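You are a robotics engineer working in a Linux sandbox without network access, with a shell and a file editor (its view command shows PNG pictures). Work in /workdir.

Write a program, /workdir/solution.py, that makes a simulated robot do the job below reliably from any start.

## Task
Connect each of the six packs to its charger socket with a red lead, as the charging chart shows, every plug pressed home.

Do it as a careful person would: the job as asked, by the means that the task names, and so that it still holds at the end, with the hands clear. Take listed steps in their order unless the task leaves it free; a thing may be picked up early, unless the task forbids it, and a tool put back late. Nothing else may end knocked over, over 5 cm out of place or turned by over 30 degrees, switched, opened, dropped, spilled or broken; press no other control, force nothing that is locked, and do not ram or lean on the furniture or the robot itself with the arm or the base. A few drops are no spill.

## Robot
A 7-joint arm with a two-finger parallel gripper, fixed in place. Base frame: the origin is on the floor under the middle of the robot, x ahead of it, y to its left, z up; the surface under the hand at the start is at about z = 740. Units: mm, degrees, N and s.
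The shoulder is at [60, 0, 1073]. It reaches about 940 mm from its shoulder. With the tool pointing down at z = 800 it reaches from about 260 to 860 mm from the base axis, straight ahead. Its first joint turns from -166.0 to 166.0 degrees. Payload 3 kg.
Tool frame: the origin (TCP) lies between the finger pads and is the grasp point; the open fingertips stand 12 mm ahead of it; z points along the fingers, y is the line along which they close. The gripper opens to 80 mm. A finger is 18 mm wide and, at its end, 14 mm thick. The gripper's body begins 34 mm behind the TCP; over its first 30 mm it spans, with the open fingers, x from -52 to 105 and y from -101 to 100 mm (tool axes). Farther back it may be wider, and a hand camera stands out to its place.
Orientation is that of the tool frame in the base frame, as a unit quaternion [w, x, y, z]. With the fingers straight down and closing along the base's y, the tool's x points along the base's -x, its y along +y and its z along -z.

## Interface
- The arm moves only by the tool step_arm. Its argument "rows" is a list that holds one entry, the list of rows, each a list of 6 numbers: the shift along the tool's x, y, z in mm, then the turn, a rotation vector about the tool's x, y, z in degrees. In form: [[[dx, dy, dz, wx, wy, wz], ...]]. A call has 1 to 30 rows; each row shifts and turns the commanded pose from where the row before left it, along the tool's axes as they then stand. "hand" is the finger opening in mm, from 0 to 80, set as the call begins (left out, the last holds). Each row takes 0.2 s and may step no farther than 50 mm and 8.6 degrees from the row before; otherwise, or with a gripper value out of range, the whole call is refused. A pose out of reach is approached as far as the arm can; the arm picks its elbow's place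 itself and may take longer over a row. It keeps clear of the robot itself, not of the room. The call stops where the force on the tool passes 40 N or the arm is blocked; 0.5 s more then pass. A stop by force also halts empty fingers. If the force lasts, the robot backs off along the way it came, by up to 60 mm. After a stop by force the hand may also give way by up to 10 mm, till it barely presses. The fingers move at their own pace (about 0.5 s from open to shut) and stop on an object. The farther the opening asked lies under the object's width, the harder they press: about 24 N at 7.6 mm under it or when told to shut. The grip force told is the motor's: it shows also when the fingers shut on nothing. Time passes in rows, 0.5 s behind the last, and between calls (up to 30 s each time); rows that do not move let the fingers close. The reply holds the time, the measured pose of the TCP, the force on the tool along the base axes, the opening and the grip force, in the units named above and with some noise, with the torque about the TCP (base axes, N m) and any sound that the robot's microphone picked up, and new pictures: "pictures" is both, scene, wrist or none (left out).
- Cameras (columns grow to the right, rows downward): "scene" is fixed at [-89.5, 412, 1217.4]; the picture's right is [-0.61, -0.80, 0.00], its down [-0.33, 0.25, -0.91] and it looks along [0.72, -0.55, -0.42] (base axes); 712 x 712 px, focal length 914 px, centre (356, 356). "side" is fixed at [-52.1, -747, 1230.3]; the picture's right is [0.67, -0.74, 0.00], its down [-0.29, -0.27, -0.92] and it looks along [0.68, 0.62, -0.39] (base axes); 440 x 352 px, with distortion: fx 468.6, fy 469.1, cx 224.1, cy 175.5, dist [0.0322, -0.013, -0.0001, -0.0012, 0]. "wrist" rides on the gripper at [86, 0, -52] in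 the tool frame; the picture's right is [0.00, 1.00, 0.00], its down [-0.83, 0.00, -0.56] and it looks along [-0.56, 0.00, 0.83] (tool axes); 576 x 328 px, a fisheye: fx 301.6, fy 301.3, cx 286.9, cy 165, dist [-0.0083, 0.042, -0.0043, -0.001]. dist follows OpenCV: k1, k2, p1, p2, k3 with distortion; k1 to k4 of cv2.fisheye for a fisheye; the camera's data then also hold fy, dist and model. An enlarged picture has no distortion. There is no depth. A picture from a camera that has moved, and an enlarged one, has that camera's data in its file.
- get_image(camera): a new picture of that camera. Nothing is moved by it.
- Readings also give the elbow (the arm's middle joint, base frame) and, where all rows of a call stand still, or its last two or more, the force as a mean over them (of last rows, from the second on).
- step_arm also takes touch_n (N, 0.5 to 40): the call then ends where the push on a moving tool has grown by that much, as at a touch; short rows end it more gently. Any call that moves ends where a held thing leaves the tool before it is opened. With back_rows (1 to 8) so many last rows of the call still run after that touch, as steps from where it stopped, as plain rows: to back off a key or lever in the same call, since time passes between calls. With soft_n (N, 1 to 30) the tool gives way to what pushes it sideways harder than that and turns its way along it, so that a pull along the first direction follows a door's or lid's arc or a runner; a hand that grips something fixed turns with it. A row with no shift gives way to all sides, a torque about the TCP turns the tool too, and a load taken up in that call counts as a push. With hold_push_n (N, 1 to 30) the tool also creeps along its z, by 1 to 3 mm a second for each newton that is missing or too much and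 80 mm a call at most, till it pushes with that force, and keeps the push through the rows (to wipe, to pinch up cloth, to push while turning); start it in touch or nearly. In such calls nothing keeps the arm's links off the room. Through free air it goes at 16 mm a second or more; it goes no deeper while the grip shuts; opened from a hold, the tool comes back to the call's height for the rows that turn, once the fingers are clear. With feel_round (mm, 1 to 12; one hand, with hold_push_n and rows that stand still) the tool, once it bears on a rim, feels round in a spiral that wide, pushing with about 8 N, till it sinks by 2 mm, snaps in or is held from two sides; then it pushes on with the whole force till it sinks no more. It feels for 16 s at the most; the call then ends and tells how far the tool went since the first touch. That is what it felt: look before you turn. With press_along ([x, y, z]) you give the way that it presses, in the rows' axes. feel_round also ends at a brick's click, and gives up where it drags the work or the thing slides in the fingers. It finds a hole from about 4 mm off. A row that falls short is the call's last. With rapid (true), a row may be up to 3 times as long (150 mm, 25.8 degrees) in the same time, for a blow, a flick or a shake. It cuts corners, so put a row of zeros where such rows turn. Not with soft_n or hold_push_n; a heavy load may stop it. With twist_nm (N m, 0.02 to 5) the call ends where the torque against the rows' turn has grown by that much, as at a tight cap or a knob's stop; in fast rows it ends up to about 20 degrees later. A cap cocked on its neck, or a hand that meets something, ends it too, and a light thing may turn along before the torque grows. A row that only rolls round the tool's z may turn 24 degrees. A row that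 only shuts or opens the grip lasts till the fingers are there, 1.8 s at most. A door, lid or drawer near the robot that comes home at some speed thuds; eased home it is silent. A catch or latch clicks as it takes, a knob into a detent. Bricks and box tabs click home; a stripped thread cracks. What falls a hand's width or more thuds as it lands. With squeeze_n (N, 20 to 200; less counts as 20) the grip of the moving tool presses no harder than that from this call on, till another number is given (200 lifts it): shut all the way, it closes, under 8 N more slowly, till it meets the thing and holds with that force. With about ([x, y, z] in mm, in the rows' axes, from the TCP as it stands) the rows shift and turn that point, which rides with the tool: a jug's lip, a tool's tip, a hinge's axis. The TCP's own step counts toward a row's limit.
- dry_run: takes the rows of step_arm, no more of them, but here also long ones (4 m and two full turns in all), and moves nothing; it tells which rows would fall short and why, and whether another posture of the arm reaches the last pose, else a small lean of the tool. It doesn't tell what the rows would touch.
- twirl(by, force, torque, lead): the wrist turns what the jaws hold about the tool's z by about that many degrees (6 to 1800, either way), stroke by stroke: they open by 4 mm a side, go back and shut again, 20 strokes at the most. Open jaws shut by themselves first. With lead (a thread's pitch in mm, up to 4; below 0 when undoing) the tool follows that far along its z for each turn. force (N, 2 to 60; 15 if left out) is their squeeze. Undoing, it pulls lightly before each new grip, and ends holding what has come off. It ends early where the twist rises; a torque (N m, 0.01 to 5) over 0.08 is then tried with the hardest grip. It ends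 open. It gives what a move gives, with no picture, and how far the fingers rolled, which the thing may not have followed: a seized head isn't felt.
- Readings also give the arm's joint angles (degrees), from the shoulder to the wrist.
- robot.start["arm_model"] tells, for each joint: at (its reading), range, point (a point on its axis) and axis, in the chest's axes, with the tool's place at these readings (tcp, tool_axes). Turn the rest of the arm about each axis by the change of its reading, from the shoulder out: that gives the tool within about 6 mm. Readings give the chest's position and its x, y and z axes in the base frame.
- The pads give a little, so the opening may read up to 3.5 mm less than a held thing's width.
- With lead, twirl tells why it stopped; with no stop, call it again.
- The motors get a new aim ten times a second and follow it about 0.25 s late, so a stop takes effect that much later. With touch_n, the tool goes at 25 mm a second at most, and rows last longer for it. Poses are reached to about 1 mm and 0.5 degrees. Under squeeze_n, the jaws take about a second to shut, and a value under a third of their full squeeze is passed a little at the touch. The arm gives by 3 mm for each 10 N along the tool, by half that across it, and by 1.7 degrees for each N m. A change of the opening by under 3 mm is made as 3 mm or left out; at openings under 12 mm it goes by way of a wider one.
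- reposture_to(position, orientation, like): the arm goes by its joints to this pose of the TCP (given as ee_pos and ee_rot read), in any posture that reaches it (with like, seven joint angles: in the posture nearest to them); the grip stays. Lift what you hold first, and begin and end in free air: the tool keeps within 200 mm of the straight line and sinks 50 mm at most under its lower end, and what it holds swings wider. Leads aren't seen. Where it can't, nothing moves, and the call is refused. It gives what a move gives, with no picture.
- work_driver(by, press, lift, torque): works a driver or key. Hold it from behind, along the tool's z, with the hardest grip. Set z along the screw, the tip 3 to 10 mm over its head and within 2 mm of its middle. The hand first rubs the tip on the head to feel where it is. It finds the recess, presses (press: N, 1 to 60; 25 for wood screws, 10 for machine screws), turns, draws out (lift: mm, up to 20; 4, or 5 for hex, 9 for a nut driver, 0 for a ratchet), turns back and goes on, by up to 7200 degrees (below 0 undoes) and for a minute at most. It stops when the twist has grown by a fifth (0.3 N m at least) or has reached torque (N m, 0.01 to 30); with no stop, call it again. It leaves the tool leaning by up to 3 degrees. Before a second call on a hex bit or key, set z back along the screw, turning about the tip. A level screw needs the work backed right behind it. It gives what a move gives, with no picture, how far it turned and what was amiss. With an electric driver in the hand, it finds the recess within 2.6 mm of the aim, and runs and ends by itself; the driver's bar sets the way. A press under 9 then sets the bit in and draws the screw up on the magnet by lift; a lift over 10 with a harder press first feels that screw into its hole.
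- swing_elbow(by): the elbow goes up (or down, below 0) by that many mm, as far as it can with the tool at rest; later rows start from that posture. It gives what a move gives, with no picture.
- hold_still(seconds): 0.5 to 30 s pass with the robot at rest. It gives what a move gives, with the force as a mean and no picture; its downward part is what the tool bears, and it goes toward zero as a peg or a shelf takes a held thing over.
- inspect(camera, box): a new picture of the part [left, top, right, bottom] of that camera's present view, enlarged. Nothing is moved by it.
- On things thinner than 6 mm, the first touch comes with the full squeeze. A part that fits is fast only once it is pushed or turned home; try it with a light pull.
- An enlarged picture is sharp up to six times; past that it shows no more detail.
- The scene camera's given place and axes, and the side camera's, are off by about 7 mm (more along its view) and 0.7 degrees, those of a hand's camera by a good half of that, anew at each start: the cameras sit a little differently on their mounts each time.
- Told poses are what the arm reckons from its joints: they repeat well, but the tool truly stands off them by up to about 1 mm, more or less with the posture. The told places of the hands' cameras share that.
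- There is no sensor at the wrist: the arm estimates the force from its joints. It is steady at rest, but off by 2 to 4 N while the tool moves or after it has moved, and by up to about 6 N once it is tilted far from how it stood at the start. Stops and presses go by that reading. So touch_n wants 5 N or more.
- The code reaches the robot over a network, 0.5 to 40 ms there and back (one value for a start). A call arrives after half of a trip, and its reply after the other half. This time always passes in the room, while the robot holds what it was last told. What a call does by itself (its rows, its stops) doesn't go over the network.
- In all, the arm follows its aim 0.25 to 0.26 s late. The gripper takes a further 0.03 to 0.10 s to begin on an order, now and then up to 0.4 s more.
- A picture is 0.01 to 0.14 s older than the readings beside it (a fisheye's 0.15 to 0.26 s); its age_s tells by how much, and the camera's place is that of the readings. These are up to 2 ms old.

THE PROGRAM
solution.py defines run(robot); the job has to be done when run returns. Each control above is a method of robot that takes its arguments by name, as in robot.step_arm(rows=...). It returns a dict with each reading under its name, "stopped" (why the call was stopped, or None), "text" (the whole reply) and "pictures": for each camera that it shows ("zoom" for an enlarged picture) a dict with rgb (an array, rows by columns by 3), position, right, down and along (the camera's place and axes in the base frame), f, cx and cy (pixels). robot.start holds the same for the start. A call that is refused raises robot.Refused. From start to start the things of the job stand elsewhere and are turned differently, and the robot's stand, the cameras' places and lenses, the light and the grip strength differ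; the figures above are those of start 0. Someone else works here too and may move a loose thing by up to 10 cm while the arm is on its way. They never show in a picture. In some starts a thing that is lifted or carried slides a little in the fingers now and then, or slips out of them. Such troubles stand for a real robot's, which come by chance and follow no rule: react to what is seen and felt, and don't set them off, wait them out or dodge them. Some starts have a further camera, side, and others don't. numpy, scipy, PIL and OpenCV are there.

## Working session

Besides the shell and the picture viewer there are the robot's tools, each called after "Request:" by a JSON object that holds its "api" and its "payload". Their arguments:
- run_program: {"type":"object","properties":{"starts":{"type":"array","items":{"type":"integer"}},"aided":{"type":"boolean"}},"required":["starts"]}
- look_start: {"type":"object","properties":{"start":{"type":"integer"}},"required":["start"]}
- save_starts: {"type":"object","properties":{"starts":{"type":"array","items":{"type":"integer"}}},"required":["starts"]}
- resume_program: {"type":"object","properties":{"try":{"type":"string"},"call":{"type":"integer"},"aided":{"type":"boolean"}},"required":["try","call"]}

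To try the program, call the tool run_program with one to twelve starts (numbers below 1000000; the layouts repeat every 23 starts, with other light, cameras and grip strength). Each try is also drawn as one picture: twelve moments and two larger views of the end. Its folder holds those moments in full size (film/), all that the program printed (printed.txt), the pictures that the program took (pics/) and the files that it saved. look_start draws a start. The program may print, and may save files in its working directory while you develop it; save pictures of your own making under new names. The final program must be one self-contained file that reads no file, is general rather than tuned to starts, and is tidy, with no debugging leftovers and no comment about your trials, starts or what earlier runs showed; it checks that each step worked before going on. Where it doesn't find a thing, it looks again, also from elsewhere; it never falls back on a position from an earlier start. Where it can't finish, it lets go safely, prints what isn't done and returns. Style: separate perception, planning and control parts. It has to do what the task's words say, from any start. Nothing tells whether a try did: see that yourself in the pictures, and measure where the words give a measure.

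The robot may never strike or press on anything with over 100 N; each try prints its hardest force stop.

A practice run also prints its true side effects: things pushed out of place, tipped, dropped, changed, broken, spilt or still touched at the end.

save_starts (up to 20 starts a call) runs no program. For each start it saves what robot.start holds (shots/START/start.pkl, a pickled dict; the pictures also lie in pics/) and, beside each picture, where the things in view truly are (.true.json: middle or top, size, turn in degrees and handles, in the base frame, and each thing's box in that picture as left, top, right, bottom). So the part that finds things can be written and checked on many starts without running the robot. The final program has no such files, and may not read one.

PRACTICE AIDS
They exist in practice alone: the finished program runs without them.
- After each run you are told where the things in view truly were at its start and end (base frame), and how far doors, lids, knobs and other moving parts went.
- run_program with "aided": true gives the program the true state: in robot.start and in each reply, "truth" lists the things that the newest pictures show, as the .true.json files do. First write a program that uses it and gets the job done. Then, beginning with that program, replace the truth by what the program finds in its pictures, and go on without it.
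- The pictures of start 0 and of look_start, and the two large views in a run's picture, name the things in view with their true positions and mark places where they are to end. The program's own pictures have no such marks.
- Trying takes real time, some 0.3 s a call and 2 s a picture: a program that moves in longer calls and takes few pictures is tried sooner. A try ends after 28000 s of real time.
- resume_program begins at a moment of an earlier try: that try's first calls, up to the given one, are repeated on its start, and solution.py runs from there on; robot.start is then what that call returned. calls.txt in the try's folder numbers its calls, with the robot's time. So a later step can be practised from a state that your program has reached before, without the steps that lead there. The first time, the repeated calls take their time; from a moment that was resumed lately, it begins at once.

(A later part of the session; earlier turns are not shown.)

```bash
cd /workdir && cat src/f_cables.py; cat src/h_arm.py
```

```text
# ---------------------------------------------------------------------------
# Perception: the leads
# ---------------------------------------------------------------------------

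def behind_station(view, points):
    """Whether the lines of sight to these points meet the station."""
    pixels = view.project(points)
    return np.any([box_distance(view.at_height(pixels, z), STATION_BOXES) < 2 for z in (4, 12, 20, 33, 51)], axis=0)


def resting_place(view, pixel):
    """Where a plug that shows at a pixel is, if it rests on the table or on the station."""
    points = view.at_height(pixel, np.arange(71.0, 4.0, -2.0)[:, None])
    on_station = box_distance(points, STATION_BOXES[:5]) < PLUG_THICKNESS / 2
    return points[np.argmax(on_station) if on_station.any() else -1]


def loose_plugs(view):
    """The plugs that are in no socket, as well as one view tells."""
    plugs = []
    for outline in yellow_outlines(view, view.camera().origin[2]):
        place = resting_place(view, outline.patch.mean(0))
        if place[0] > WORK_REACH[0] or abs(place[1]) > WORK_REACH[1]:
            continue
        if place[2] > PLUG_THICKNESS:
            plug, miss = fit_anyhow([outline], place)
        else:
            plug, miss = fit_lying(outline)
            if miss > 0.45 or outline.boot_seen(plug) < 0.65:
                standing, its_miss = fit_anyhow([outline])
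                if standing.axes[2, 0] < -0.25 and its_miss < 0.7 * miss:
                    plug, miss = standing, its_miss
        if miss < 0.9 and outline.boot_seen(plug) > 0.5 + miss / 9:
            plugs.append(plug)
    return plugs


def cable_stretches(view):
    """Nearly straight stretches of the cables that lie on the table.

    Each is its middle, its heading, and a level frame for how its lead lies as a whole."""
    xs, ys = np.arange(-WORK_REACH[0], WORK_REACH[0]), np.arange(-WORK_REACH[1], WORK_REACH[1])
    grid = np.stack(np.broadcast_arrays(xs[:, None], ys, CABLE_RADIUS), -1)
    red = redness(view.colours(grid)) > 0.5
    depth = ndimage.distance_transform_edt(red)
    ridge = (depth >= 1.9) & (depth > ndimage.maximum_filter(depth, 3) - 0.5)
    ridge &= ndimage.maximum_filter(depth, 13) < 4.2
    stretches = []
    for patch in blobs(red, 1):
        cells = tuple(patch.astype(int).T[::-1])
        points = grid[cells][ridge[cells]]
        if np.hypot(*np.ptp(patch, axis=0)) < 60 or len(points) < 15:
            continue
        lead = level_frame(*points.mean(0), heading_of(np.linalg.eigh(np.cov(points.T))[1][:, -1]))
        points = points[~behind_station(view, points)]
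        for point in points:
            near = points[np.linalg.norm(points - point, axis=1) < 13]
            if len(near) < 15 or any(np.linalg.norm(point - taken) < 10 for taken, *_ in stretches[-40:]):
                continue
            spread, axes = np.linalg.eigh(np.cov(near[:, :2].T))
            if spread[1] > 40 and spread[0] < 2.5:
                stretches.append((near.mean(0), heading_of(axes[:, 1]), lead))
    return stretches


def clutter(view, points):
    """The share of these points of the table on which something lies."""
    colours = view.colours(points)
    dark = colours.max(-1) < 0.4 * np.median(view.rgb[::8, ::8, 1])
    hue, saturation = hue_saturation(colours)
    coloured = saturation > np.where(abs(hue - 210) < 25, 0.55, 0.3)
    return float(np.mean((dark | coloured) & ~behind_station(view, points)))


def bend_of(view, plug):
    """How far the first bend of a lying plug's cable goes to the plug's left."""
    place, heading = along_plug(plug, BOOT_END), heading_of(-plug.axes[:, 0])
    place[2] = CABLE_RADIUS + 1
    for _ in range(9):
        swerves = np.arange(-40, 41, 5)
        ways = np.array([towards(heading + swerve) for swerve in swerves])
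        red = redness(view.colours(place + np.arange(3, 14)[:, None, None] * ways)).sum(0)
        heading += swerves[np.argmax(ndimage.uniform_filter1d(red, 3) - abs(swerves) / 100)]
        place = place + 6 * towards(heading)
    return np.cross(plug.axes[:, 0], place - plug.origin)[2]


def hidden_by_station(view, points):
    """Whether the packs or the charger stand between the camera and each of the points."""
    low, high = np.moveaxis(np.array(SOLID_BOXES, float), 1, 0)
    starts = points[..., None, :]
    rays = view.camera().origin - starts + 1e-9
    first, second = (low - starts) / rays, (high - starts) / rays
    return (np.maximum(np.minimum(first, second).max(-1), 0) < np.maximum(first, second).min(-1)).any(-1)


def colour_votes(view):
    """Three layers: red, yellow, and what tells anything, being neither the fingers nor a broad red thing."""
    per_mm = view.focal / view.camera().origin[2]
    rgb = cv2.GaussianBlur(view.rgb, (0, 0), 0.7)
    red = redness(rgb)
    covered = cv2.morphologyEx((red > 0.5).astype(np.uint8), cv2.MORPH_OPEN, np.ones((int(16 * per_mm),) * 2))
    for side in (-1, 1):
        finger = view.project(view.tool.outward(box_points((-11, 38 * side, -34), (11, 58 * side, 13), 99)))
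        cv2.fillConvexPoly(covered, cv2.convexHull(finger.round().astype(np.int32)), 1)
    layers = np.dstack([red, yellowness(rgb), np.ones_like(red)]) * (1 - covered[..., None])
    return cv2.GaussianBlur(layers, (0, 0), 0.9 * per_mm)


class Cables:
    """Where in space the cables run, by what several views agree on."""

    def __init__(self, views):
        self.views = views
        self.layers = [colour_votes(view) for view in views]

    def shares(self, points):
        """For each point the shares of the views that show it red, and yellow."""
        votes = sum(sample(layers, view.project(points)) * ~hidden_by_station(view, points)[..., None]
                    for view, layers in zip(self.views, self.layers))
        doubt = np.maximum(2.5 - votes[..., 2], 0)
        return ((votes[..., k] + doubt / 2) / (votes[..., 2] + doubt) for k in (0, 1))

    def follow(self, plug):
        """Points, a stride apart, along the cable from a plug's boot, and whether they clearly lead to another plug."""
        bends = [(0, 0)] + [(bend, about) for bend in (10, 21, 34) for about in range(0, 360, 45)]
        turns = np.array([turn([about, 0, 0]) @ turn([0, 0, bend]) @ turn([-about, 0, 0]) for bend, about in bends])
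        stiffness = np.array([(bend / 60) ** 2 for bend, _ in bends])
        paths, axes, scores = along_plug(plug, BOOT_END)[None, None], plug.axes[None], np.zeros(1)
        endings = []
        for length in np.arange(STRIDE, CABLE_LENGTH + 10, STRIDE):
            bent = axes[:, None] @ turns
            ends = paths[:, None, -1] - STRIDE * bent[..., 0]
            buried = (ends[..., 2] < 0) | (box_distance(ends, SOLID_BOXES) < 0)
            red, _ = self.shares(ends)
            worth = (scores[:, None] + 2 * (red - 1) - stiffness - 3 * buried).ravel()
            kept = best_of_each(np.c_[ends.reshape(-1, 3) / 2.5, bent[..., 0].reshape(-1, 3) * 2], np.argsort(-worth), 1)
            kept = best_of_each(ends.reshape(-1, 3) / 12, kept, 25)[:300]
            paths = np.concatenate([paths[kept // len(bends)], ends.reshape(-1, 1, 3)[kept]], 1)
            axes, scores = bent.reshape(-1, 3, 3)[kept], worth[kept]
            if length > CABLE_LENGTH - 10:
                _, yellow = self.shares(paths[:, None, -1] - np.arange(10, 30, 4)[:, None] * axes[:, None, :, 0])
                final = scores + 12 * yellow.mean(1)
                endings.append((final.max(), yellow.mean(1)[np.argmax(final)], paths[np.argmax(final)]))
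        score, yellow, path = max(endings, key=lambda ending: ending[0])
        return path, score > 0 and yellow > 0.55

    def crowding(self, points, path):
        """The share of these points that a cable other than the one along this path, or its plug, takes up."""
        plug = along_plug(plug_at_end(path), np.arange(0, BOOT_END, STRIDE))
        apart = (cdist(points, path).min(1) > 8) & (cdist(points, plug).min(1) > 14)
        return float(np.mean(apart & (np.maximum(*self.shares(points)) > 0.8)))


def plug_at_end(path):
    """Roughly the plug at the end of a cable."""
    way = unit(path[-1] - path[-3])
    return plug_frame(path[-1] + (BOOT_END - PLUG_LENGTH / 2) * way, heading_of(way), np.degrees(np.arcsin(-way[2])))


def best_of_each(cells, order, most):
    """Of indices in order of merit, those that are among the first few in their cell."""
    keys = np.round(cells[order]) @ 512.0 ** np.arange(cells.shape[1])
    grouped = np.argsort(keys, kind="stable")
    ranks = np.arange(len(keys)) - np.searchsorted(keys[grouped], keys[grouped])
    return order[np.sort(grouped[ranks < most])]


# ---------------------------------------------------------------------------
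# Control: the arm
# ---------------------------------------------------------------------------

class Arm:
    """Moves the tool through poses (x, y, z, heading, tilt, lean) of the working frame."""

    def __init__(self, robot):
        self.robot = robot
        self.frame = level_frame(0, 0, 0, 0)
        self.mount = np.zeros(6)
        self.gains = None
        self.sounds = []
        self.reply = robot.start
        self.aim = self.tool

    @property
    def tool(self):
        w, x, y, z = self.reply["ee_rot"]
        return self.frame.relative(Frame(vec(*self.reply["ee_pos"]), Rotation.from_quat([x, y, z, w]).as_matrix()))

    @property
    def pose(self):
        """The commanded pose; its heading counts the turns of the wrist."""
        joints = self.reply["joint angles"]
        wound = 180 + joints[0] + joints[2] - joints[6] - heading_of(self.frame.axes[:, 0])
        heading, dip, roll = Rotation.from_matrix(self.aim.axes).as_euler("ZYX", degrees=True)
        return pose_at(self.aim.origin, nearest_turn(heading, wound), -dip, roll % 360 - 180)

    @property
    def force(self):
        return vec(*self.reply["force"]) @ self.frame.axes

    @property
    def opening(self):
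        return self.reply["grip_width"]

    @property
    def holding(self):
        return 2.5 < self.opening < 25 and self.reply["gripper_force"] > 10

    def work_in(self, frame):
        """Make a frame, told in the present working frame, the working frame."""
        self.aim = frame.relative(self.aim)
        self.frame = self.frame.carry(frame)

    def _send(self, rows, end, **options):
        try:
            self.reply = self.robot.step_arm(rows=[rows], **options)
        except self.robot.Refused as refusal:
            return str(refusal)
        self.sounds += str(self.reply.get("heard") or "").replace(",", " ").split()
        short = "out of reach" in self.reply["text"] or np.linalg.norm(self.tool.origin - end.origin) > 18
        stopped = self.reply["stopped"] or ("it fell short" if short else None)
        self.aim = self.tool if stopped else end
        return stopped

    def _rows(self, poses, step, swing):
        """The rows that lead through the poses in straight lines, and where each of them ends."""
        rows, aims, here = [], [self.aim], self.pose
        for pose in poses:
            change = pose - here
            count = int(max(np.linalg.norm(change[:3]) / step, abs(change[3:]).sum() / swing)) + 1
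            for part in np.arange(1, count + 1) / count:
                wanted = aims[-1].relative(tool_frame(here + part * change))
                # The robot takes rows to a tenth; what is rounded off is made up in the next row.
                row = np.round([*wanted.origin, *Rotation.from_matrix(wanted.axes).as_rotvec(degrees=True)], 1)
                rows.append(row.tolist())
                aims.append(aims[-1].carry(Frame(row[:3], turn(row[3:]))))
            here = pose
        return rows, aims[1:]

    def can(self, *poses):
        """Whether the arm, from its present posture, can go through these few poses."""
        return "fall short" not in self.robot.dry_run(rows=[self._rows(poses, 200, 30)[0]])["text"]

    def move(self, *poses, step=40.0, swing=8.0, settle=0, **options):
        """Go through the poses.  Returns why it stopped short, or None."""
        rows, aims = self._rows(poses, step, swing)
        rows += [[0.0] * 6] * settle
        aims += aims[-1:] * settle
        for first in range(0, len(rows), 30):
            stopped = self._send(rows[first:first + 30], aims[:first + 30][-1], **options)
            if stopped:
                return stopped
        return None

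    def go(self, *poses, **options):
        """Go through the poses in free air, and make sure of getting there."""
        stopped = self.move(*poses, **options)
        if stopped:
            raise Trouble(f"the arm was stopped on its way ({stopped})")

    def stay(self, rows=1, **options):
        return self._send([[0.0] * 6] * rows, self.aim, **options)

    def unwind(self):
        """In free air, bring the elbow back into the arm's plane if it has wandered off sideways."""
        joints = self.reply["joint angles"]
        if abs(joints[2]) > 20:
            bearing = heading_of(self.reply["ee_pos"])
            wrist = 180 + bearing - self.pose[3] - heading_of(self.frame.axes[:, 0])
            like = [bearing, -15.0, 0.0, joints[3], 0.0, 55.0, float(wrist)]
            try:
                self.reply = self.robot.reposture_to(position=self.reply["ee_pos"], orientation=self.reply["ee_rot"], like=like)
            except self.robot.Refused:
                return
            self.aim = self.tool

    def look(self, size, at=(288, 164)):
        """An enlarged picture of a square of the hand camera's view."""
        half = size // 2
        box = [max(at[0] - half, 0), max(at[1] - half, 0), min(at[0] + half, 576), min(at[1] + half, 328)]
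        picture = self.robot.inspect(camera="wrist", box=box)["pictures"]["zoom"]
        if self.gains is None:
            self.gains = white_balance(picture["rgb"])
        axes = Rotation.from_matrix(np.array([picture[key] for key in ("right", "down", "along")]).T).as_matrix()
        told = self.tool.relative(self.frame.relative(Frame(vec(*picture["position"]), axes)))
        return View(picture["rgb"].astype(np.float32) * self.gains, self.tool, told,
                    picture["f"], vec(picture["cx"], picture["cy"]), self.mount)

    def way_to(self, goal):
        """The poses that lead to a goal over the top of the leads."""
        return [at_level(pose, TRAVEL_HEIGHT) for pose in (self.pose, goal) if pose[2] < TRAVEL_HEIGHT] + [goal]

    def travel(self, goal, **options):
        self.go(*self.way_to(goal), **options)
```

```bash
cd /workdir && cat src/g_plan.py
```

```text
# ---------------------------------------------------------------------------
# Planning: where the hand can be
# ---------------------------------------------------------------------------

HAND_BODY = np.concatenate([box_points(low, high, 10) for low, high in (
    ((-22, -102, -44), (22, 102, -34)), ((-32, -102, -100), (32, 102, -50)),
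    ((-52, -20, -95), (-28, 20, -45)), ((73, -16, -70), (100, 16, -42)), ((-45, -45, -160), (45, 45, -100)))])
FINGER = np.concatenate([box_points((-9, 0, -6), (9, 14, 12), 4.5), box_points((-10, 6, -34), (10, 26, -16), 6)])
PAD = box_points((-8.5, 0, -8.5), (8.5, 0, 8.5), 1)


def viewpoint(target, distance, heading, tilt):
    """The pose from which the hand camera looks at a point."""
    return pose_at(target - tool_axes(heading, tilt) @ (CAMERA_AT + distance * CAMERA_ALONG), heading, tilt)


class Site:
    """What is known of the station: its frame, its sockets and which of them hold a plug."""

    def __init__(self, frame, sockets):
        self.frame = frame
        self.sockets = sockets
        self.plugged = set()
        self.unseated = {}  # by socket, how far its plug was last seen to stand off its place
        self.trailing = [1] * 6  # by pack, the side to which its lead's free end was let fall
        self.anchor = None  # where the lead in hand is plugged in, if it is
        self.laid = 0  # how often a lead has been laid out since the last plug went in
        self.tried = []  # the grasps since a lead was last laid out or plugged in
        self.missed = []  # the places at which a closer look has shown no plug that can be gripped

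    def start_afresh(self):
        self.tried, self.missed = [], []

    def note_laid(self):
        self.laid += 1
        self.start_afresh()

    def note_plugged(self, socket):
        self.plugged.add(socket)
        self.unseated.pop(socket, None)
        self.laid = 0
        self.start_afresh()

    def plug_in(self, socket):
        """The frame of a plug that is home in a socket."""
        return Frame(self.sockets[socket] - HOME_DEPTH * UP, turn([0, 0, 90]) @ turn([0, 90, 0]))

    def yellow_parts(self):
        """The corners of boxes round the sockets' frames and the plugs in them."""
        frames = [place + box_points((-14, -9, 0), (14, 9, 1), 99) for place in self.sockets]
        return frames + [self.sockets[k] + box_points((-11, -7.5, 0), (11, 7.5, 26), 99) for k in self.plugged]

    def doubt(self, pose):
        """How often a pose like this one has been tried lately."""
        return sum(np.exp(-np.sum(((pose - tried) / [20, 20, 20, 25, 40, 25]) ** 2)) for tried in self.tried)

    def tries(self, plug):
        """How often the fingers have lately gone for a plug where this one is."""
        return sum(np.linalg.norm(pose[:3] - middle_of(plug)) < 25 for pose in self.tried)

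    def misled(self, plug):
        """How often a closer look has been in vain where this plug seems to be."""
        return sum(np.linalg.norm(place - middle_of(plug)) < 20 for place in self.missed)

    def facing(self, place):
        """The heading at which the hand, at a place, faces the robot."""
        return 180 + heading_of(self.frame.outward(place)) - heading_of(self.frame.axes[:, 0])

    def headings(self, place):
        """The least and the greatest heading that the wrist allows at a place."""
        return self.facing(place) - 110, self.facing(place) + 200

    def reaches(self, pose):
        tool = self.frame.carry(tool_frame(pose))
        wrist = tool.outward([0, 0, -207]) - 88 * towards(heading_of(tool.origin))
        least, greatest = self.headings(pose[:3])
        return (225 < np.linalg.norm(wrist - SHOULDER) < 695 and np.hypot(*tool.origin[:2]) > 285
                and least <= pose[3] <= greatest)

    def room(self, pose, opening):
        """How far the hand keeps off the station and the plugs in it, and its body off the table."""
        fingers = [(FINGER + [0, opening / 2, 0]) * [1, side, 1] for side in (-1, 1)]
        points = tool_frame(pose).outward(np.concatenate([HAND_BODY] + fingers))
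        plugs = [(self.sockets[k] - [13, 10, 0], self.sockets[k] + [13, 10, 33]) for k in self.plugged]
        return min(box_distance(points, STATION_BOXES + plugs).min(), points[:len(HAND_BODY), 2].min() - 3)


def side_of(socket):
    """1 for the sockets in the left half of a row, -1 for the others."""
    return 1 if socket % 6 < 3 else -1


def heading_for(bend):
    """The heading at which a lead with this first bend falls in front of the packs once it is plugged in."""
    return 270 if bend > 0 else 90


def next_pack(chart, packs, side=0):
    """Which of these packs to begin with, given the side to which the lead's free end will fall.

    That end should fall outwards, clear of the other plugs.  And as a plug in the charger is in
    the hand's way at the pack in front of it, that pack should be done before the plug goes in."""
    return min(packs, key=lambda pack: (side_of(pack) == -side, chart[pack] - 6 in packs, abs(pack - 2.4)))


def trailing_side(heading):
    """The side to which a lead's free end falls when the lead is plugged in at this heading."""
    return 1 if heading > 180 else -1


def lies_ready(site, plug, heading):
    """Whether a plug points the way that the hand will face.  The oftener it was laid out, the less is asked."""
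    in_line = plug.axes[:, 0] @ towards(heading) > 0.75 - 0.45 * max(site.laid - 1, 0)
    return in_line and site.tries(plug) + site.misled(plug) < 2


def in_front(place):
    """Whether a place lies in the free part of the table, between the robot and the packs."""
    return -225 < place[0] < PACK_FRONT - 10 and abs(place[1]) < 215


# ---------------------------------------------------------------------------
# Planning: grasps
# ---------------------------------------------------------------------------

@dataclass
class Grasp:
    pose: np.ndarray
    opening: float
    width: float
    cost: float = 0.0
    plug: Frame = None
    lead: Frame = None

    def swept(self):
        """Points just over the table that the fingers stand on or sweep as they shut."""
        strip = box_points((-10, max(self.width / 2 + 3, self.opening / 2 - 3), 0), (10, self.opening / 2 + 15, 0), 2)
        place = tool_frame(self.pose).outward([0, 0, 10])
        return level_frame(*place[:2], 3, self.pose[3]).outward(np.concatenate([strip, strip * [1, -1, 1]]))

    def taken(self):
        """Points of the space that the fingers take up or sweep as they shut."""
        block = box_points((-9, self.width / 2, -12), (9, self.opening / 2 + 14, 12), 4)
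        return tool_frame(self.pose).outward(np.concatenate([block, block * [1, -1, 1]]))


def fingertip_drop(axes, opening):
    """How far the lowest corner of the fingers lies under the TCP."""
    return abs(axes[2]) @ [9, opening / 2 + 14, 12]


def plug_grasps(plug, least_dip, gap=6.3, behind_tip=27.0, outward=None):
    """Ways to grip a plug with its nose dipping by at least so much in the hand.

    The hand faces outward, by default the way the nose points, so that the cable leaves it at the back."""
    nose, spot = plug.axes[:, 0], along_plug(plug, behind_tip)
    outward = heading_of(nose) if outward is None else outward
    grasps = []
    for swerve, lean in itertools.product(range(-48, 49, 6), (0, -12, 12, -22, 22)):
        heading = nearest_turn(outward + swerve, 225)
        pitch = np.degrees(np.arctan2(-nose[2], nose @ towards(heading)))
        tilt = np.clip(np.clip(pitch, least_dip, 65) - pitch, -25, STEEPEST_TILT)
        axes = tool_axes(heading, tilt, lean)
        for face, width, most_askew in ((1, PLUG_WIDTH, 18), (2, PLUG_THICKNESS, 30)):
            askew = np.degrees(np.arccos(min(1, abs(axes[:, 1] @ plug.axes[:, face]))))
            if askew > most_askew or pitch + tilt < least_dip - 8:
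                continue
            opening = np.ptp(plug.outward(PLUG_CORNERS[1:]) @ axes[:, 1]) + 2 * (gap + PLUG_PARTS[2][5])
            place = spot - axes @ ([-5, 0, 7.5] if least_dip > 30 else [1, 0, 4])
            lift = max(0, fingertip_drop(axes, opening) + 0.4 - place[2])
            place = place + lift * (UP + 0.25 * towards(heading) - axes[2, 1] * axes[:, 1] * [1, 1, 0])
            if (spot - place) @ axes[:, 2] < 11 + abs(lean) / 8:
                cost = askew / most_askew + abs(swerve) / 60 + (lean / 24) ** 2 + lift / 20 + 0.3 * (face - 1)
                grasps.append(Grasp(pose_at(place, heading, tilt, lean), opening, width, cost, plug))
    return grasps


def cable_grasps(place, heading, lead):
    """Ways to pinch a loose lead's cable where it runs through a point along a heading."""
    grasps = []
    for swerve, back, tilt in itertools.product((0, -15, 15, -30, 30), (0, 180), (0, 20)):
        way = nearest_turn(heading + swerve + back, 225)
        pose = pose_at([*place[:2], fingertip_drop(tool_axes(way, tilt), 0) + 0.4], way, tilt)
        grasps.append(Grasp(pose, 17 + 0.28 * abs(swerve), 2 * CABLE_RADIUS, (abs(swerve) + tilt) / 30, lead=lead))
    return grasps


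def laying(grasp, heading):
    """The hand's heading and its y as it lays a lead along the packs; a plug is to point along the given heading."""
    if grasp.lead is None:
        return heading, 110 * towards(heading)[1]
    turns = (90 - heading_of(grasp.lead.axes[:, 0])) % 180 + np.arange(-360, 181, 180)
    swing = min(turns, key=lambda swing: (not 95 <= grasp.pose[3] + swing <= 345, abs(swing)))
    return grasp.pose[3] + swing, np.clip((turn([0, 0, swing]) @ (grasp.pose[:3] - grasp.lead.origin))[1], -110, 110)


def pinch_grasps(path):
    """Ways to pinch a traced cable; the nearer to its far end, the better."""
    grasps = []
    for back, swerve, tilt in itertools.product(range(2, 16), (0, -20, 20, -40, 40), (0, 20, -15)):
        along = unit(path[-back] - path[-back - 2])
        heading = nearest_turn(heading_of(along + 0.4 * unit(path[-back] - path[0])) + swerve, 225)
        axes = tool_axes(heading, tilt)
        place = path[-back - 1] - axes @ [0, 0, 2]
        place[2] = max(place[2], fingertip_drop(axes, 0) + 0.4)
        cost = back / 4 + (abs(swerve) + abs(tilt)) / 30 + abs(along[2]) ** 3
        grasps.append(Grasp(pose_at(place, heading, tilt), 22, 2 * CABLE_RADIUS, cost))
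    return grasps


def dearer(grasps, by):
    return [replace(grasp, cost=grasp.cost + by) for grasp in grasps]


def among(cables, path, grasps):
    """The grasps at the lead along a path, each the dearer the more of other leads is in the fingers' way."""
    return [replace(grasp, cost=grasp.cost + 40 * cables.crowding(grasp.taken(), path)) for grasp in grasps]


def steep_grasps(plug, outward=None):
    """Ways to grip a plug after which it can be stood upright in the fingers."""
    ways = [(0.6, 48, 6.3), (1.6, 48, 2.5)] + ([(0.0, 56, 6.3)] if pitch_of(plug) > 18 else [])
    return [grasp for cost, *way in ways for grasp in dearer(plug_grasps(plug, *way, outward=outward), cost)]


def carrying_grasps(plug):
    """Ways to grip a plug just to carry its lead."""
    ways = ((0.0, 12, 6.3, 27), (0.5, 0, 1.7, 27), (0.8, 0, 1.7, 17), (0.8, 0, 1.7, 34))
    return [grasp for cost, *way in ways for grasp in dearer(plug_grasps(plug, *way), cost)]


def best_grasp(site, grasps, view=None):
    """The best of these grasps that the arm reaches, with room for the hand and, in a view, for the fingers."""
    tight = None
    for grasp in sorted(grasps, key=lambda grasp: grasp.cost + 2.5 * site.doubt(grasp.pose)):
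        if (site.reaches(grasp.pose) and site.reaches(at_level(grasp.pose, TRAVEL_HEIGHT)) and site.doubt(grasp.pose) < 2.2
                and (view is None or clutter(view, grasp.swept()) < 0.025)):
            room = site.room(grasp.pose, grasp.opening)
            if room > 1.5:
                return grasp
            if room > 0.3 and tight is None and site.doubt(grasp.pose) < 1:
                tight = grasp
    return tight


def seated_grasp(site, socket, seat):
    """The way to grip a plug that stands in a socket, so far off its place."""
    place = along_plug(site.plug_in(socket), 29) + seat
    return Grasp(pose_at(place, 180 + 90 * side_of(socket)), PLUG_WIDTH + 12, PLUG_WIDTH)


def best_hold(site, view, plugs, allowed):
    """The best way to take a loose lead at an allowed place; leads near the station come first."""
    choices = [dearer(carrying_grasps(plug), 8 * site.misled(plug)) for plug in plugs if site.misled(plug) < 2]
    choices += [dearer(cable_grasps(*stretch), 4.0) for stretch in cable_stretches(view)]
    return best_grasp(site, [replace(grasp, cost=grasp.cost + max(abs(grasp.pose[1]), 170) / 20 + grasp.pose[0] / 100)
                             for grasps in choices for grasp in grasps if allowed(grasp.pose)], view)


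def laid_ends(site, view, plugs, side):
    """The plugs of laid-out leads, each with the heading for plugging it in; the best to begin with comes first.

    An end that lets the other one fall to the given side is preferred."""
    def worth(plug, bend):
        off_line = np.hypot(plug.origin[0] - LAY_OUT_X, max(abs(plug.origin[1]) - 130, 0))
        ready = abs(bend) > 10 and lies_ready(site, plug, heading_for(bend))
        return (min(abs(bend), 22 + abs(bend) / 20) + 14 * ready + 8 * side * trailing_side(heading_for(bend))
                - off_line / 6 - 15 * site.misled(plug))

    ends = [(plug, bend_of(view, plug)) for plug in plugs if in_front(plug.origin) and plug.origin[0] < -70]
    return [(plug, heading_for(bend)) for plug, bend in sorted(ends, key=lambda end: -worth(*end))]


def first_grasp(site, plug):
    """The best way to grip a lead's first plug: across its width, unless it will not lie flat."""
    grasps = steep_grasps(plug)
    flat = best_grasp(site, [grasp for grasp in grasps if grasp.width == PLUG_WIDTH])
    return best_grasp(site, grasps) if flat is None and site.laid > 2 else flat


def second_grasp(site, cables, path, plug):
    """The best way to grip the free plug of a lead that is plugged in; None if there is none, or none has worked."""
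    if plug is None or site.tries(plug) > 1:
        return None
    outward = heading_of(plug.axes[:, 0] + 0.5 * unit(plug.origin - site.anchor))
    return best_grasp(site, among(cables, path, steep_grasps(plug, outward)))


def best_rake(site, view):
    """Poses between which the shut fingers sweep a cable away from the side of the station, or None."""
    best, most = None, -np.inf
    for place, along, _ in cable_stretches(view):
        side, across = np.sign(place[1]), towards(along + 90)
        if abs(across[1]) < 0.6 or box_distance(place, STATION_BOXES[:5]) > 70:
            continue
        inward = -side * np.sign(across[1]) * across
        for swerve, tilt in itertools.product((0, -20, 20, -40, 40), (32, 16)):
            heading = 180 + 90 * side + swerve
            edge = place * [1, 1, 0] + inward * (6 + 14 * abs(towards(heading) @ towards(along))) + 0.6 * UP
            start = pose_at(edge - tool_axes(heading, tilt) @ [-9, 0, 12], heading, tilt)
            end = start + vec(-20, 70 * side, 0.3, 0, 0, 0)
            if all(site.reaches(pose) for pose in (start, end, at_level(end, 130))):
                room = site.room(start, 0)
                worth = min(room, 8) - abs(swerve) / 20 + 4 * abs(across[1]) - 3 * site.doubt(start)
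                if room > 1.5 and worth > most:
                    best, most = (start, end), worth
    return best


# ---------------------------------------------------------------------------
# Planning: paths with a plug in the hand
# ---------------------------------------------------------------------------

def swivel_path(held, spot, heading, load):
    """Poses that stand a held plug's tip on a spot of the table and turn the hand upright over it."""
    missing = (93 if dip_of(held) < 93 else 88) - dip_of(held)
    count = int(abs(missing) / 4) + 2
    step = turn([0, -missing / count, 0])
    path = []
    for _ in range(count + 1):
        tilt = max(-30, dip_of(held) - 90)
        axes = tool_axes(heading, tilt)
        under = -(held.outward(PLUG_CORNERS[0]) @ axes[2]).min() + 1
        path.append(pose_at([*(spot[:2] - (axes @ held.origin)[:2]), under - load * GIVE], heading, tilt))
        pad = held.inward(PAD)
        touching = (abs(pad + [GRIP_BEHIND_TIP, 0, 0]) < [8, 8.9, 5.3]).all(1)
        pivot = PAD[touching].mean(0) if touching.any() else vec(-5, 0, 5)
        held = Frame(pivot + step @ (held.origin - pivot), step @ held.axes)
    return path


def free_spot(site, place, heading):
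    """A spot of the table in front of the packs, near a place, that the lead reaches and where the hand has room."""
    x, y = np.clip(place[0], -160, -110), np.clip(place[1], -150, 150)
    if any(site.room(pose_at((x, y, 40), heading, tilt), PLUG_WIDTH) < 12 for tilt in (-30, 0)):
        x = min(x, LAY_OUT_X)
    if site.anchor is not None:
        x = max(x, -145)
        aside = np.sqrt((SPAN * CABLE_LENGTH) ** 2 - x ** 2)
        y = np.clip(y, site.anchor[1] - aside, site.anchor[1] + aside)
    return vec(x, y, 0)


def turned_along(anchor, pose, spot):
    """The upright pose at a spot, turned from a pose by as much as the lead swings round its anchor on the way."""
    swing = nearest_turn(heading_of(spot - anchor) - heading_of(pose[:3] - anchor), 0)
    return pose_at(spot, pose[3] + swing)


def front_place(anchor, azimuth, length):
    """The pose in front of the packs, about this way from the anchor, for a hand that holds so much of its cable."""
    aside = np.clip(anchor[1] + SPAN * length * towards(azimuth)[1], -150, 150) - anchor[1]
    away = vec(-np.sqrt((SPAN * length) ** 2 - aside ** 2), aside, -anchor[2])
    return pose_at(anchor + away, heading_of(away) % 360)


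def swivel_poses(site, place):
    """Where on the table, and at which heading, a plug that is held near a pose may be swivelled; the best first.

    The hand should not face the robot, as its wrist would then have to flip over when it tilts."""
    facing = site.facing(free_spot(site, place, 180))
    ways = sorted(place[3] + np.arange(-90, 91, 10),
                  key=lambda way: abs(way - place[3]) + 3 * max(40 - abs(way - facing), 0))
    return (pose_at(free_spot(site, near, way), way) for way in ways for near in (place, vec(-110, place[1])))


def stands_upright(held):
    return 79 < dip_of(held) < 108 and held.origin[2] > 22


def over_socket(held, socket, heading):
    """The pose that stands a held plug upright with its tip in the mouth of a socket."""
    tilt = dip_of(held) - 90
    return pose_at(socket - tool_axes(heading, tilt) @ held.origin, heading, tilt)


def stirring(mouth, wiggle):
    """Poses that stir a plug in a socket's mouth under a growing load, so that it finds the hole."""
    return [mouth + vec(-0.7 - 2.6 * np.sin(angle), 1.6 * np.cos(angle), -3.5 - angle / 4.2, wiggle * np.sin(angle / 1.5), 0, 0)
            for angle in np.linspace(0, 6 * np.pi, 25)] + [mouth + vec(-1, 0, -8, 0, 0, 0)]


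def tether_height(anchor, place, length=CABLE_LENGTH):
    """How high the TCP may carry a lead that is plugged in at the anchor, with so much cable between them."""
    apart = np.linalg.norm(place[:2] - anchor[:2])
    return min(anchor[2] + 20 + np.sqrt(max((0.633 * length) ** 2 - max(apart - 15, 0) ** 2, 40 ** 2)), 170)


def orbit(anchor, start, goal, length=CABLE_LENGTH):
    """Poses that take a lead's free end round the plugged one, the hand turning along with the lead."""
    ends = [pose[:3] - anchor for pose in (start, goal)]
    first, last = (nearest_turn(heading_of(end), pose[3]) for end, pose in zip(ends, (start, goal)))
    radii = [np.linalg.norm(end[:2]) for end in ends]
    path = []
    for part in np.linspace(0, 1, 13)[1:]:
        azimuth = first + (last - first) * np.interp(part, [0, 0.2, 0.8, 1], [0, 0.08, 0.95, 1])
        place = anchor + towards(azimuth) * np.interp(part, [0, 0.25, 0.7, 1], [radii[0], 55, 55, radii[1]])
        angles = start[3:] + (goal[3:] - start[3:]) * min(1, part / 0.75)
        path.append(vec(*place[:2], tether_height(anchor, place, length), *angles))
    return path
```

```bash
cd /workdir && cat src/i_skills.py
```

```text
# ---------------------------------------------------------------------------
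# Control: looking
# ---------------------------------------------------------------------------

def view_of(arm, site, target, distance, size, heading=180.0, tilt=30.0):
    """A view of a place, from as near to the wanted pose as the arm reaches."""
    heading = np.clip(heading, *np.add(site.headings(target), (12, -12)))
    poses = (viewpoint(target, distance * nearer, heading + swerve, tilt - less)
             for nearer in (1, 0.9, 0.75) for swerve in (0, -25, 25, -50, 50) for less in (0, 10, 20, 30, 40, -10))
    pose = next((pose for pose in poses if site.reaches(pose) and arm.can(*arm.way_to(pose))), None)
    if pose is None:
        raise Trouble("a place that has to be looked at is out of reach")
    arm.travel(pose, settle=3, hand=80)
    return arm.look(size)


def look_at(arm, site, *where):
    """A view in which only the loose plugs are yellow."""
    view = view_of(arm, site, *where)
    black_out(view, site.yellow_parts())
    return view


def rest(arm):
    """Take the empty hand up in front of the packs, with the arm in its plain posture."""
    arm.move(at_level(arm.pose, max(arm.pose[2], TRAVEL_HEIGHT)))
    for _ in range(2):
        stopped = arm.move(pose_at((-85, 0.5 * arm.pose[1], 310), 180, 25))
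        arm.unwind()
        if not stopped:
            return


def find_site(arm):
    """Look round till the station is found, and measure it."""
    scene = arm.robot.start["pictures"]["scene"]
    watched = scene["position"] + scene["along"] * (TABLE_GUESS - scene["position"][2]) / scene["along"][2]
    for swerve, away in itertools.product((0, 25, -25, 50, -50), (560, 480)):
        bearing = heading_of(watched) + swerve
        arm.move(viewpoint(towards(bearing) * away + UP * TABLE_GUESS, 410, 180 + bearing, 34), settle=2, hand=80)
        station = find_station(arm.look(440), TABLE_GUESS)
        if station is not None:
            arm.work_in(station)
            return measure_site(arm)
    raise Trouble("the charger and the packs are not to be seen")


def measure_site(arm):
    """Measure the sockets, and with them the camera's mount, from all round."""
    for shift in (0, 25, -25):
        views = []
        for y, distance, heading, tilt in ((0, 320, 180, 34), (0, 280, 95, 34), (0, 240, 95, 0),
                                           (0, 280, 270, 40), (60, 190, 270, 0), (-70, 190, 270, 0)):
            arm.move(viewpoint(vec(ROW_GAP / 2, y + shift, 40), distance, heading, tilt), settle=3)
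            views.append(arm.look(280))
        found = calibrate(views, level_frame(0, 0, 0, 0))
        if found is not None:
            arm.mount, station, sockets = found
            arm.work_in(station)
            return Site(arm.frame, sockets)
    raise Trouble("the sockets could not be measured")


def read_chart(arm, site):
    """For each pack the socket that the chart gives it."""
    for y, z in ((0, 300), (70, 330), (-70, 330), (0, 360)):
        packs = pack_colours(look_at(arm, site, vec(0, y / 2, PACK_TOP), z + 20, 328))
        arm.travel(pose_at((90, y, z), 180, -14), settle=3)
        swatches = chart_colours(arm.look(440))
        numbers = None if swatches is None else match_colours(packs, swatches)
        if numbers is not None:
            return [6 + number for number in numbers]
    raise Trouble("the chart could not be read")


def measure_plug(arm, site, rough):
    """A plug's frame from two close views, given roughly where it is."""
    middle = middle_of(rough)
    heading = np.clip(nearest_turn(heading_of(rough.axes[:, 0]), 225), *np.add(site.headings(middle), (50, -50)))
    first = 38 if arm.pose[3] > heading else -38
    outlines = []
    site.missed.append(middle)
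    for swerve, tilt in ((first, 0), (-first, 0), (0, 30), (2 * first, 15), (-2 * first, 15)):
        outline = outline_at(look_at(arm, site, middle, 275, 110, heading + swerve, tilt), middle, 26)
        if outline is not None:
            fits = [fit_anyhow([other, outline], meeting_point([other, outline])) for other in outlines]
            plug, miss = min(fits, key=lambda fit: fit[1], default=(None, np.inf))
            if miss < 1.0 and -3 < lowest_point(plug) < 130:
                site.missed.pop()
                return plug
            outlines.append(outline)
    raise Trouble("a plug is not seen clearly where it was")


def trace_lead(arm, site, pack):
    """Look from several sides till the lead in a pack can be followed.  Returns the cables and the lead's path.

    If its end stays unclear, only the first part of the path is returned."""
    side, views = site.trailing[pack], []
    for x, y, swerve, tilt in ((-30, 50, 0, 32), (-30, 60, -65, 8), (-10, 40, 0, 0), (-30, 40, 65, 8),
                               (50, 70, 20, 32), (50, -60, 0, 28), (-30, -60, -30, 20)):
        target = vec(x, site.sockets[pack][1] + side * y, 45)
        views.append(look_at(arm, site, target, 325, 328, 180 + side * swerve, tilt))
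        if len(views) > 3:
            cables = Cables(views)
            path, clear = cables.follow(site.plug_in(pack))
            if clear:
                return cables, path
    return cables, path[:28]


def measure_end(arm, site, path):
    """The plug at the end of a traced lead; None if the trace stops short of it or it is not seen clearly."""
    rough = plug_at_end(path)
    if len(path) * STRIDE < CABLE_LENGTH - 20:
        return None
    try:
        plug = measure_plug(arm, site, rough)
    except Trouble:
        return None
    ends = along_plug(plug, np.arange(BOOT_END - 12, BOOT_END + 12))
    return plug if cdist(ends, path[-1:]).min() < 8 and plug.axes[:, 0] @ rough.axes[:, 0] > 0.6 else None


def see_held(arm, reach):
    """The plug in the hand, in the tool's frame, given about how far it reaches beyond the TCP; None if unclear."""
    arm.stay(2)
    if arm.opening < PLUG_THICKNESS - 3.5:
        raise Trouble("the plug has slipped out of the fingers")
    return fit_held(arm.look(138, at=(287, 259)), reach if arm.opening < PLUG_WIDTH - 4 else None)


def measure_held(arm, reach):
    """The plug in the hand, looked at against another background if need be."""
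    for _ in range(2):
        held = see_held(arm, reach)
        if held is not None:
            return held
        arm.go(arm.pose + vec(-12, 0, 5, 0, 0, 0))
    raise Trouble("the plug in the hand is not seen clearly")


def measure_again(arm, held):
    """The upright plug in the hand once more.  A change counts when it is also seen against another background."""
    seen = [held]
    for _ in range(4):
        now = see_held(arm, reach_of(held))
        if now is not None and dip_of(now) > 40:
            if any(abs(dip_of(now) - dip_of(before)) < 6 and np.linalg.norm(now.origin - before.origin) < 2.2
                   for before in seen):
                return now
            seen.append(now)
        arm.go(arm.pose + vec(-11, 0, 0, 0, 0, 0))
    return held


def check_plugs(arm, site):
    """Look at all plugs from several sides.  Returns the seats of those that are not home, by socket."""
    rest(arm)
    views = [view_of(arm, site, vec(ROW_GAP / 2, y, 60), 250, 280, heading, tilt)
             for y, heading, tilt in ((75, 95, 5), (-75, 95, 5), (-75, 180, 0), (75, 180, 0), (75, 270, 5), (-75, 270, 5))]
    seats = {socket: seat_of(views, site.plug_in(socket)) for socket in site.plugged}
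    site.plugged -= {socket for socket in seats if seats[socket] is None and seen_empty(views, site.sockets[socket])}
    return {socket: seats[socket] for socket in site.plugged if not is_home(seats[socket])}


# ---------------------------------------------------------------------------
# Control: handling
# ---------------------------------------------------------------------------

def pick(arm, site, grasp):
    """Lower the open fingers round a thing and shut them on it."""
    site.tried.append(grasp.pose)
    back = pose_at(UP - min(np.tan(np.radians(grasp.pose[4])), 0) * towards(grasp.pose[3]), 0)
    hover = grasp.pose + 60 * back
    arm.travel(at_level(hover, max(hover[2], TRAVEL_HEIGHT + 15)), hand=grasp.opening)
    arm.unwind()
    arm.go(hover)
    arm.go(grasp.pose + 14 * back, step=15)
    arm.move(grasp.pose, step=4, touch_n=7)
    if arm.tool.origin[2] > grasp.pose[2] + 4:
        raise Trouble("the fingers came down on something")
    if arm.stay(4, hand=0):
        arm.move(raised(grasp.pose, 1.5), step=4)
        arm.stay(4, hand=0)
    if not (arm.holding and grasp.width - 3.5 < arm.opening < grasp.width + 3):
        raise Trouble("the fingers did not shut on what they were meant to")


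def let_go(arm):
    """Open the fingers a little and take the hand straight up."""
    opening = min(arm.opening + 16, 80)
    if arm.stay(3, hand=opening):
        arm.stay(3, hand=opening)
    arm.go(raised(arm.pose, 30), step=10)
    arm.move(at_level(arm.pose, max(arm.pose[2], TRAVEL_HEIGHT)), step=20)


def lay_out(arm, site, heading, y):
    """Take the held lead to the free part of the table and lay it down along the packs, trailing the hand to y."""
    here = arm.pose
    arm.go(at_level(here, max(here[2], 90)), pose_at((LAY_OUT_X, here[1], max(here[2], 190)), here[3]),
           pose_at((LAY_OUT_X, here[1] * 0.7, 270), heading), pose_at((LAY_OUT_X, -1.1 * y, 270), heading),
           step=22, settle=2)
    if not arm.holding:
        raise Trouble("a lead has slipped out of the fingers")
    set_down(arm, pose_at((LAY_OUT_X, y, 0), heading, *here[4:]))
    site.note_laid()


def set_down(arm, pose):
    """Put down what the hand holds: go down to a pose, or till the table is felt or the fingers are about to touch it."""
    down = at_level(pose, max(pose[2], fingertip_drop(tool_frame(pose).axes, arm.opening) + 1))
    arm.go(at_level(down, max(down[2] + 10, 42)), step=18)
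    arm.move(down, step=4, touch_n=7)
    let_go(arm)


def carry_round(arm, anchor, goal, length=CABLE_LENGTH):
    """Lift the held end of a lead and take it round its anchor to above a goal."""
    way = orbit(anchor, arm.pose, goal, length)
    arm.go(at_level(arm.pose, max(arm.pose[2] + 10, way[0][2] - 20)), *way, step=12, swing=6)


def draw_forward(arm, site, cables, path, swerve):
    """Pinch a plugged lead's cable and put its free end down in front of the packs, so far round to its own side."""
    grasp = best_grasp(site, among(cables, path, pinch_grasps(path)))
    if grasp is None:
        raise Trouble("the hand has no room at the free end of a lead")
    pick(arm, site, grasp)
    at = int(np.argmin(cdist(path, grasp.pose[None, :3])))
    place = front_place(site.anchor, 180 + swerve * np.sign(grasp.pose[3] - 180), at * STRIDE)
    carry_round(arm, site.anchor, place, at * STRIDE)
    set_down(arm, at_level(place, (CABLE_LENGTH - at * STRIDE) / 2))
    site.note_laid()


def rake(arm, site, start, end):
    """Bring the shut fingers down beside the station and sweep a cable away from it."""
    site.tried.append(start)
    arm.travel(at_level(end, 130), hand=0)
    arm.go(at_level(0.8 * start + 0.2 * end, 70), raised(start, 14), step=12)
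    arm.move(start, step=4, touch_n=7)
    arm.go(raised(end, arm.pose[2] - start[2]), step=8)
    arm.go(at_level(end, 130), step=20)


def swivel_pose(arm, site, place):
    """A spot of the table and a heading, near to those of a pose, at which the arm can swivel a plug."""
    for pose in swivel_poses(site, place):
        if arm.can(*(pose + vec(0, 0, z, 0, tilt, 0) for z, tilt in ((60, 15), (30, -33), (30, 0), (60, 15)))):
            return pose
    raise Trouble("the arm has no room to swivel a plug")


def stand_up(arm, site, expected, place):
    """Swivel the plug upright in the fingers, with its tip on the table, about in a given pose.

    expected tells about how the plug lies in the hand."""
    arm.go(at_level(arm.pose, max(arm.pose[2], 50)), step=15)
    spot = swivel_pose(arm, site, place)
    lookout = spot + vec(0, 0, 60, 0, 15, 0)
    arm.go(lookout, step=15, swing=5)
    held = measure_held(arm, reach_of(expected))
    if abs(dip_of(held) - dip_of(expected)) > 7:
        held = expected
    load = np.clip(0.42 * arm.reply["gripper_force"] + 1, 12, 20)
    for attempt in range(7):
        if (attempt > 0 and abs(dip_of(held) - 90.5) < 4 + 1.5 * attempt) or held.origin[2] < 20:
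            break
        path = swivel_path(held, spot[:3], spot[3], load)
        arm.go(raised(path[0], 14), step=15)
        arm.move(*path, step=3, swing=5, settle=1)
        reach = arm.tool.origin[2]
        arm.go(raised(path[-1], 15), lookout, step=15)
        before, held = held, measure_held(arm, reach)
        if (90 - dip_of(held)) / (90 - dip_of(before)) > 0.5:
            load = min(load + 3.5, 26)
    if not stands_upright(held):
        raise Trouble("the plug would not stand upright in the fingers")
    return held


def push_down(arm, force, unloaded):
    """Lower the tool till it bears so much more than unloaded.  Returns the height it has then."""
    for _ in range(10):
        missing = force + unloaded - arm.force[2]
        if missing < 1.5 or arm.move(raised(arm.pose, -np.clip(missing * GIVE, 1, 4)), step=2):
            break
    return arm.tool.origin[2]


def press_in(arm, aim, wiggle):
    """From above a socket, feel for its hole with the held plug and press it in.  Whether it has snapped home."""
    arm.go(raised(aim, 20), step=12)
    arm.go(raised(aim, 3), step=5, settle=1)
    unloaded, heard = arm.force[2], len(arm.sounds)
    arm.move(raised(aim, -3), step=2)
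    arm.move(*stirring(aim, wiggle))
    if push_down(arm, 17, unloaded) < aim[2] - 1.2:
        for force in (21, 26):
            push_down(arm, force, unloaded)
            if "snap" in arm.sounds[heard:] and arm.tool.origin[2] < aim[2] - 5:
                arm.move(at_level(arm.pose, arm.tool.origin[2] - 1), step=4)
                return True
    arm.move(raised(aim, 10), step=4)
    return False


def press_home(arm, held, socket, height):
    """From a little way off a socket, bring the held plug over it at this height and press it home.

    Returns None when it is home; else the hand comes back, and what is returned is how it holds the plug."""
    lookout = arm.pose
    for number, (dx, dy) in enumerate(((0, 0), (0, 0), (0, 2.2), (0, -2.2), (1.8, 0), (-1.8, 0))):
        held = measure_again(arm, held)
        if not stands_upright(held):
            break
        mouth = over_socket(held, socket + [dx, dy, 0], lookout[3])
        arm.go(at_level(mouth, height), step=12)
        if press_in(arm, mouth, 3 * (number > 0)):
            return None
        arm.go(at_level(mouth, height), lookout, step=12)
    return held


def plug_into_pack(arm, site, held, pack, heading):
    """Stand the held plug up, let the lead hang, trail it up to a pack from the front and press the plug in."""
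    socket, side = site.sockets[pack], trailing_side(heading)
    place = pose_at(arm.pose[:3], np.clip(heading, arm.pose[3] - 45, arm.pose[3] + 45))
    heading = heading if across_width(held) else 360
    for _ in range(2):
        held = stand_up(arm, site, held, place)
        arm.go(at_level(arm.pose, 120), pose_at((-155, socket[1] - 20 * side, 250), heading), step=25, settle=2)
        arm.go(pose_at((-60, socket[1] - 10 * side, 90), heading), step=15)
        held = press_home(arm, held, socket, 88)
        if held is None:
            site.note_plugged(pack)
            site.trailing[pack] = side
            return let_go(arm)
        arm.go(pose_at((LAY_OUT_X, socket[1] - 60 * side, 200), heading), at_level(place, 120), step=18)
    raise Trouble("a plug would not go into its pack")


def plug_into_charger(arm, site, held, place, socket):
    """Stand a lead's free plug up near a place, carry it round its pack and press it into the charger."""
    anchor, target = site.anchor, site.sockets[socket]
    behind = 1 if target[1] < anchor[1] else -1
    for _ in range(3):
        held = stand_up(arm, site, held, place)
        if "pop" in arm.sounds:
            raise Trouble("a plug has come out of its socket")
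        heading = 180 + 90 * behind if across_width(held) else 360
        lookout = target + ([-35, 0, 0] if across_width(held) else [-25, 25 * behind, 0])
        way = [arm.pose] + orbit(anchor, arm.pose, over_socket(held, lookout, heading))
        arm.go(*way, step=12, swing=6)
        try:
            held = press_home(arm, held, target, tether_height(anchor, over_socket(held, target, heading)))
        finally:
            if held is not None and arm.holding:
                arm.go(at_level(arm.pose, tether_height(anchor, arm.pose)), *way[::-1], step=12, swing=6)
        if held is None:
            site.note_plugged(socket)
            return let_go(arm)
    raise Trouble("a plug would not go into the charger")


def reseat(arm, site, socket, seat):
    """Grip a plug that stands out or askew in its socket, set it upright and press it home."""
    grasp = seated_grasp(site, socket, seat)
    pick(arm, site, grasp)
    unloaded = arm.force[2]
    arm.move(grasp.pose - vec(*seat[:2], 0, 0, 0, 0), step=2)
    push_down(arm, 24, unloaded)
    arm.move(at_level(arm.pose, arm.tool.origin[2] - 1), step=4)
    let_go(arm)


def unplug(arm, site, socket):
    """Pull a plug out of its socket and lift its lead clear of the others."""
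    grasp = seated_grasp(site, socket, np.zeros(3))
    pick(arm, site, grasp)
    site.plugged.discard(socket)
    arm.go(raised(grasp.pose, 20), step=4)
    arm.go(at_level(grasp.pose, 270), step=15)


def free_the_hand(arm, site):
    """Put down in front of the packs whatever the hand holds, and take the hand up."""
    here = arm.pose
    if arm.holding:
        spot, height = pose_at(free_spot(site, here, here[3]), here[3]), max(here[2], 120)
        if here[0] > -60:
            arm.move(at_level(here, height), pose_at((-60, here[1], 120), here[3]), step=15)
        arm.move(at_level(spot, 55), step=15)
        arm.move(at_level(spot, 14), step=5, touch_n=6)
    arm.stay(3, hand=min(arm.opening + 16, 80))
    arm.move(at_level(arm.pose, max(arm.pose[2], TRAVEL_HEIGHT)), step=12)
```

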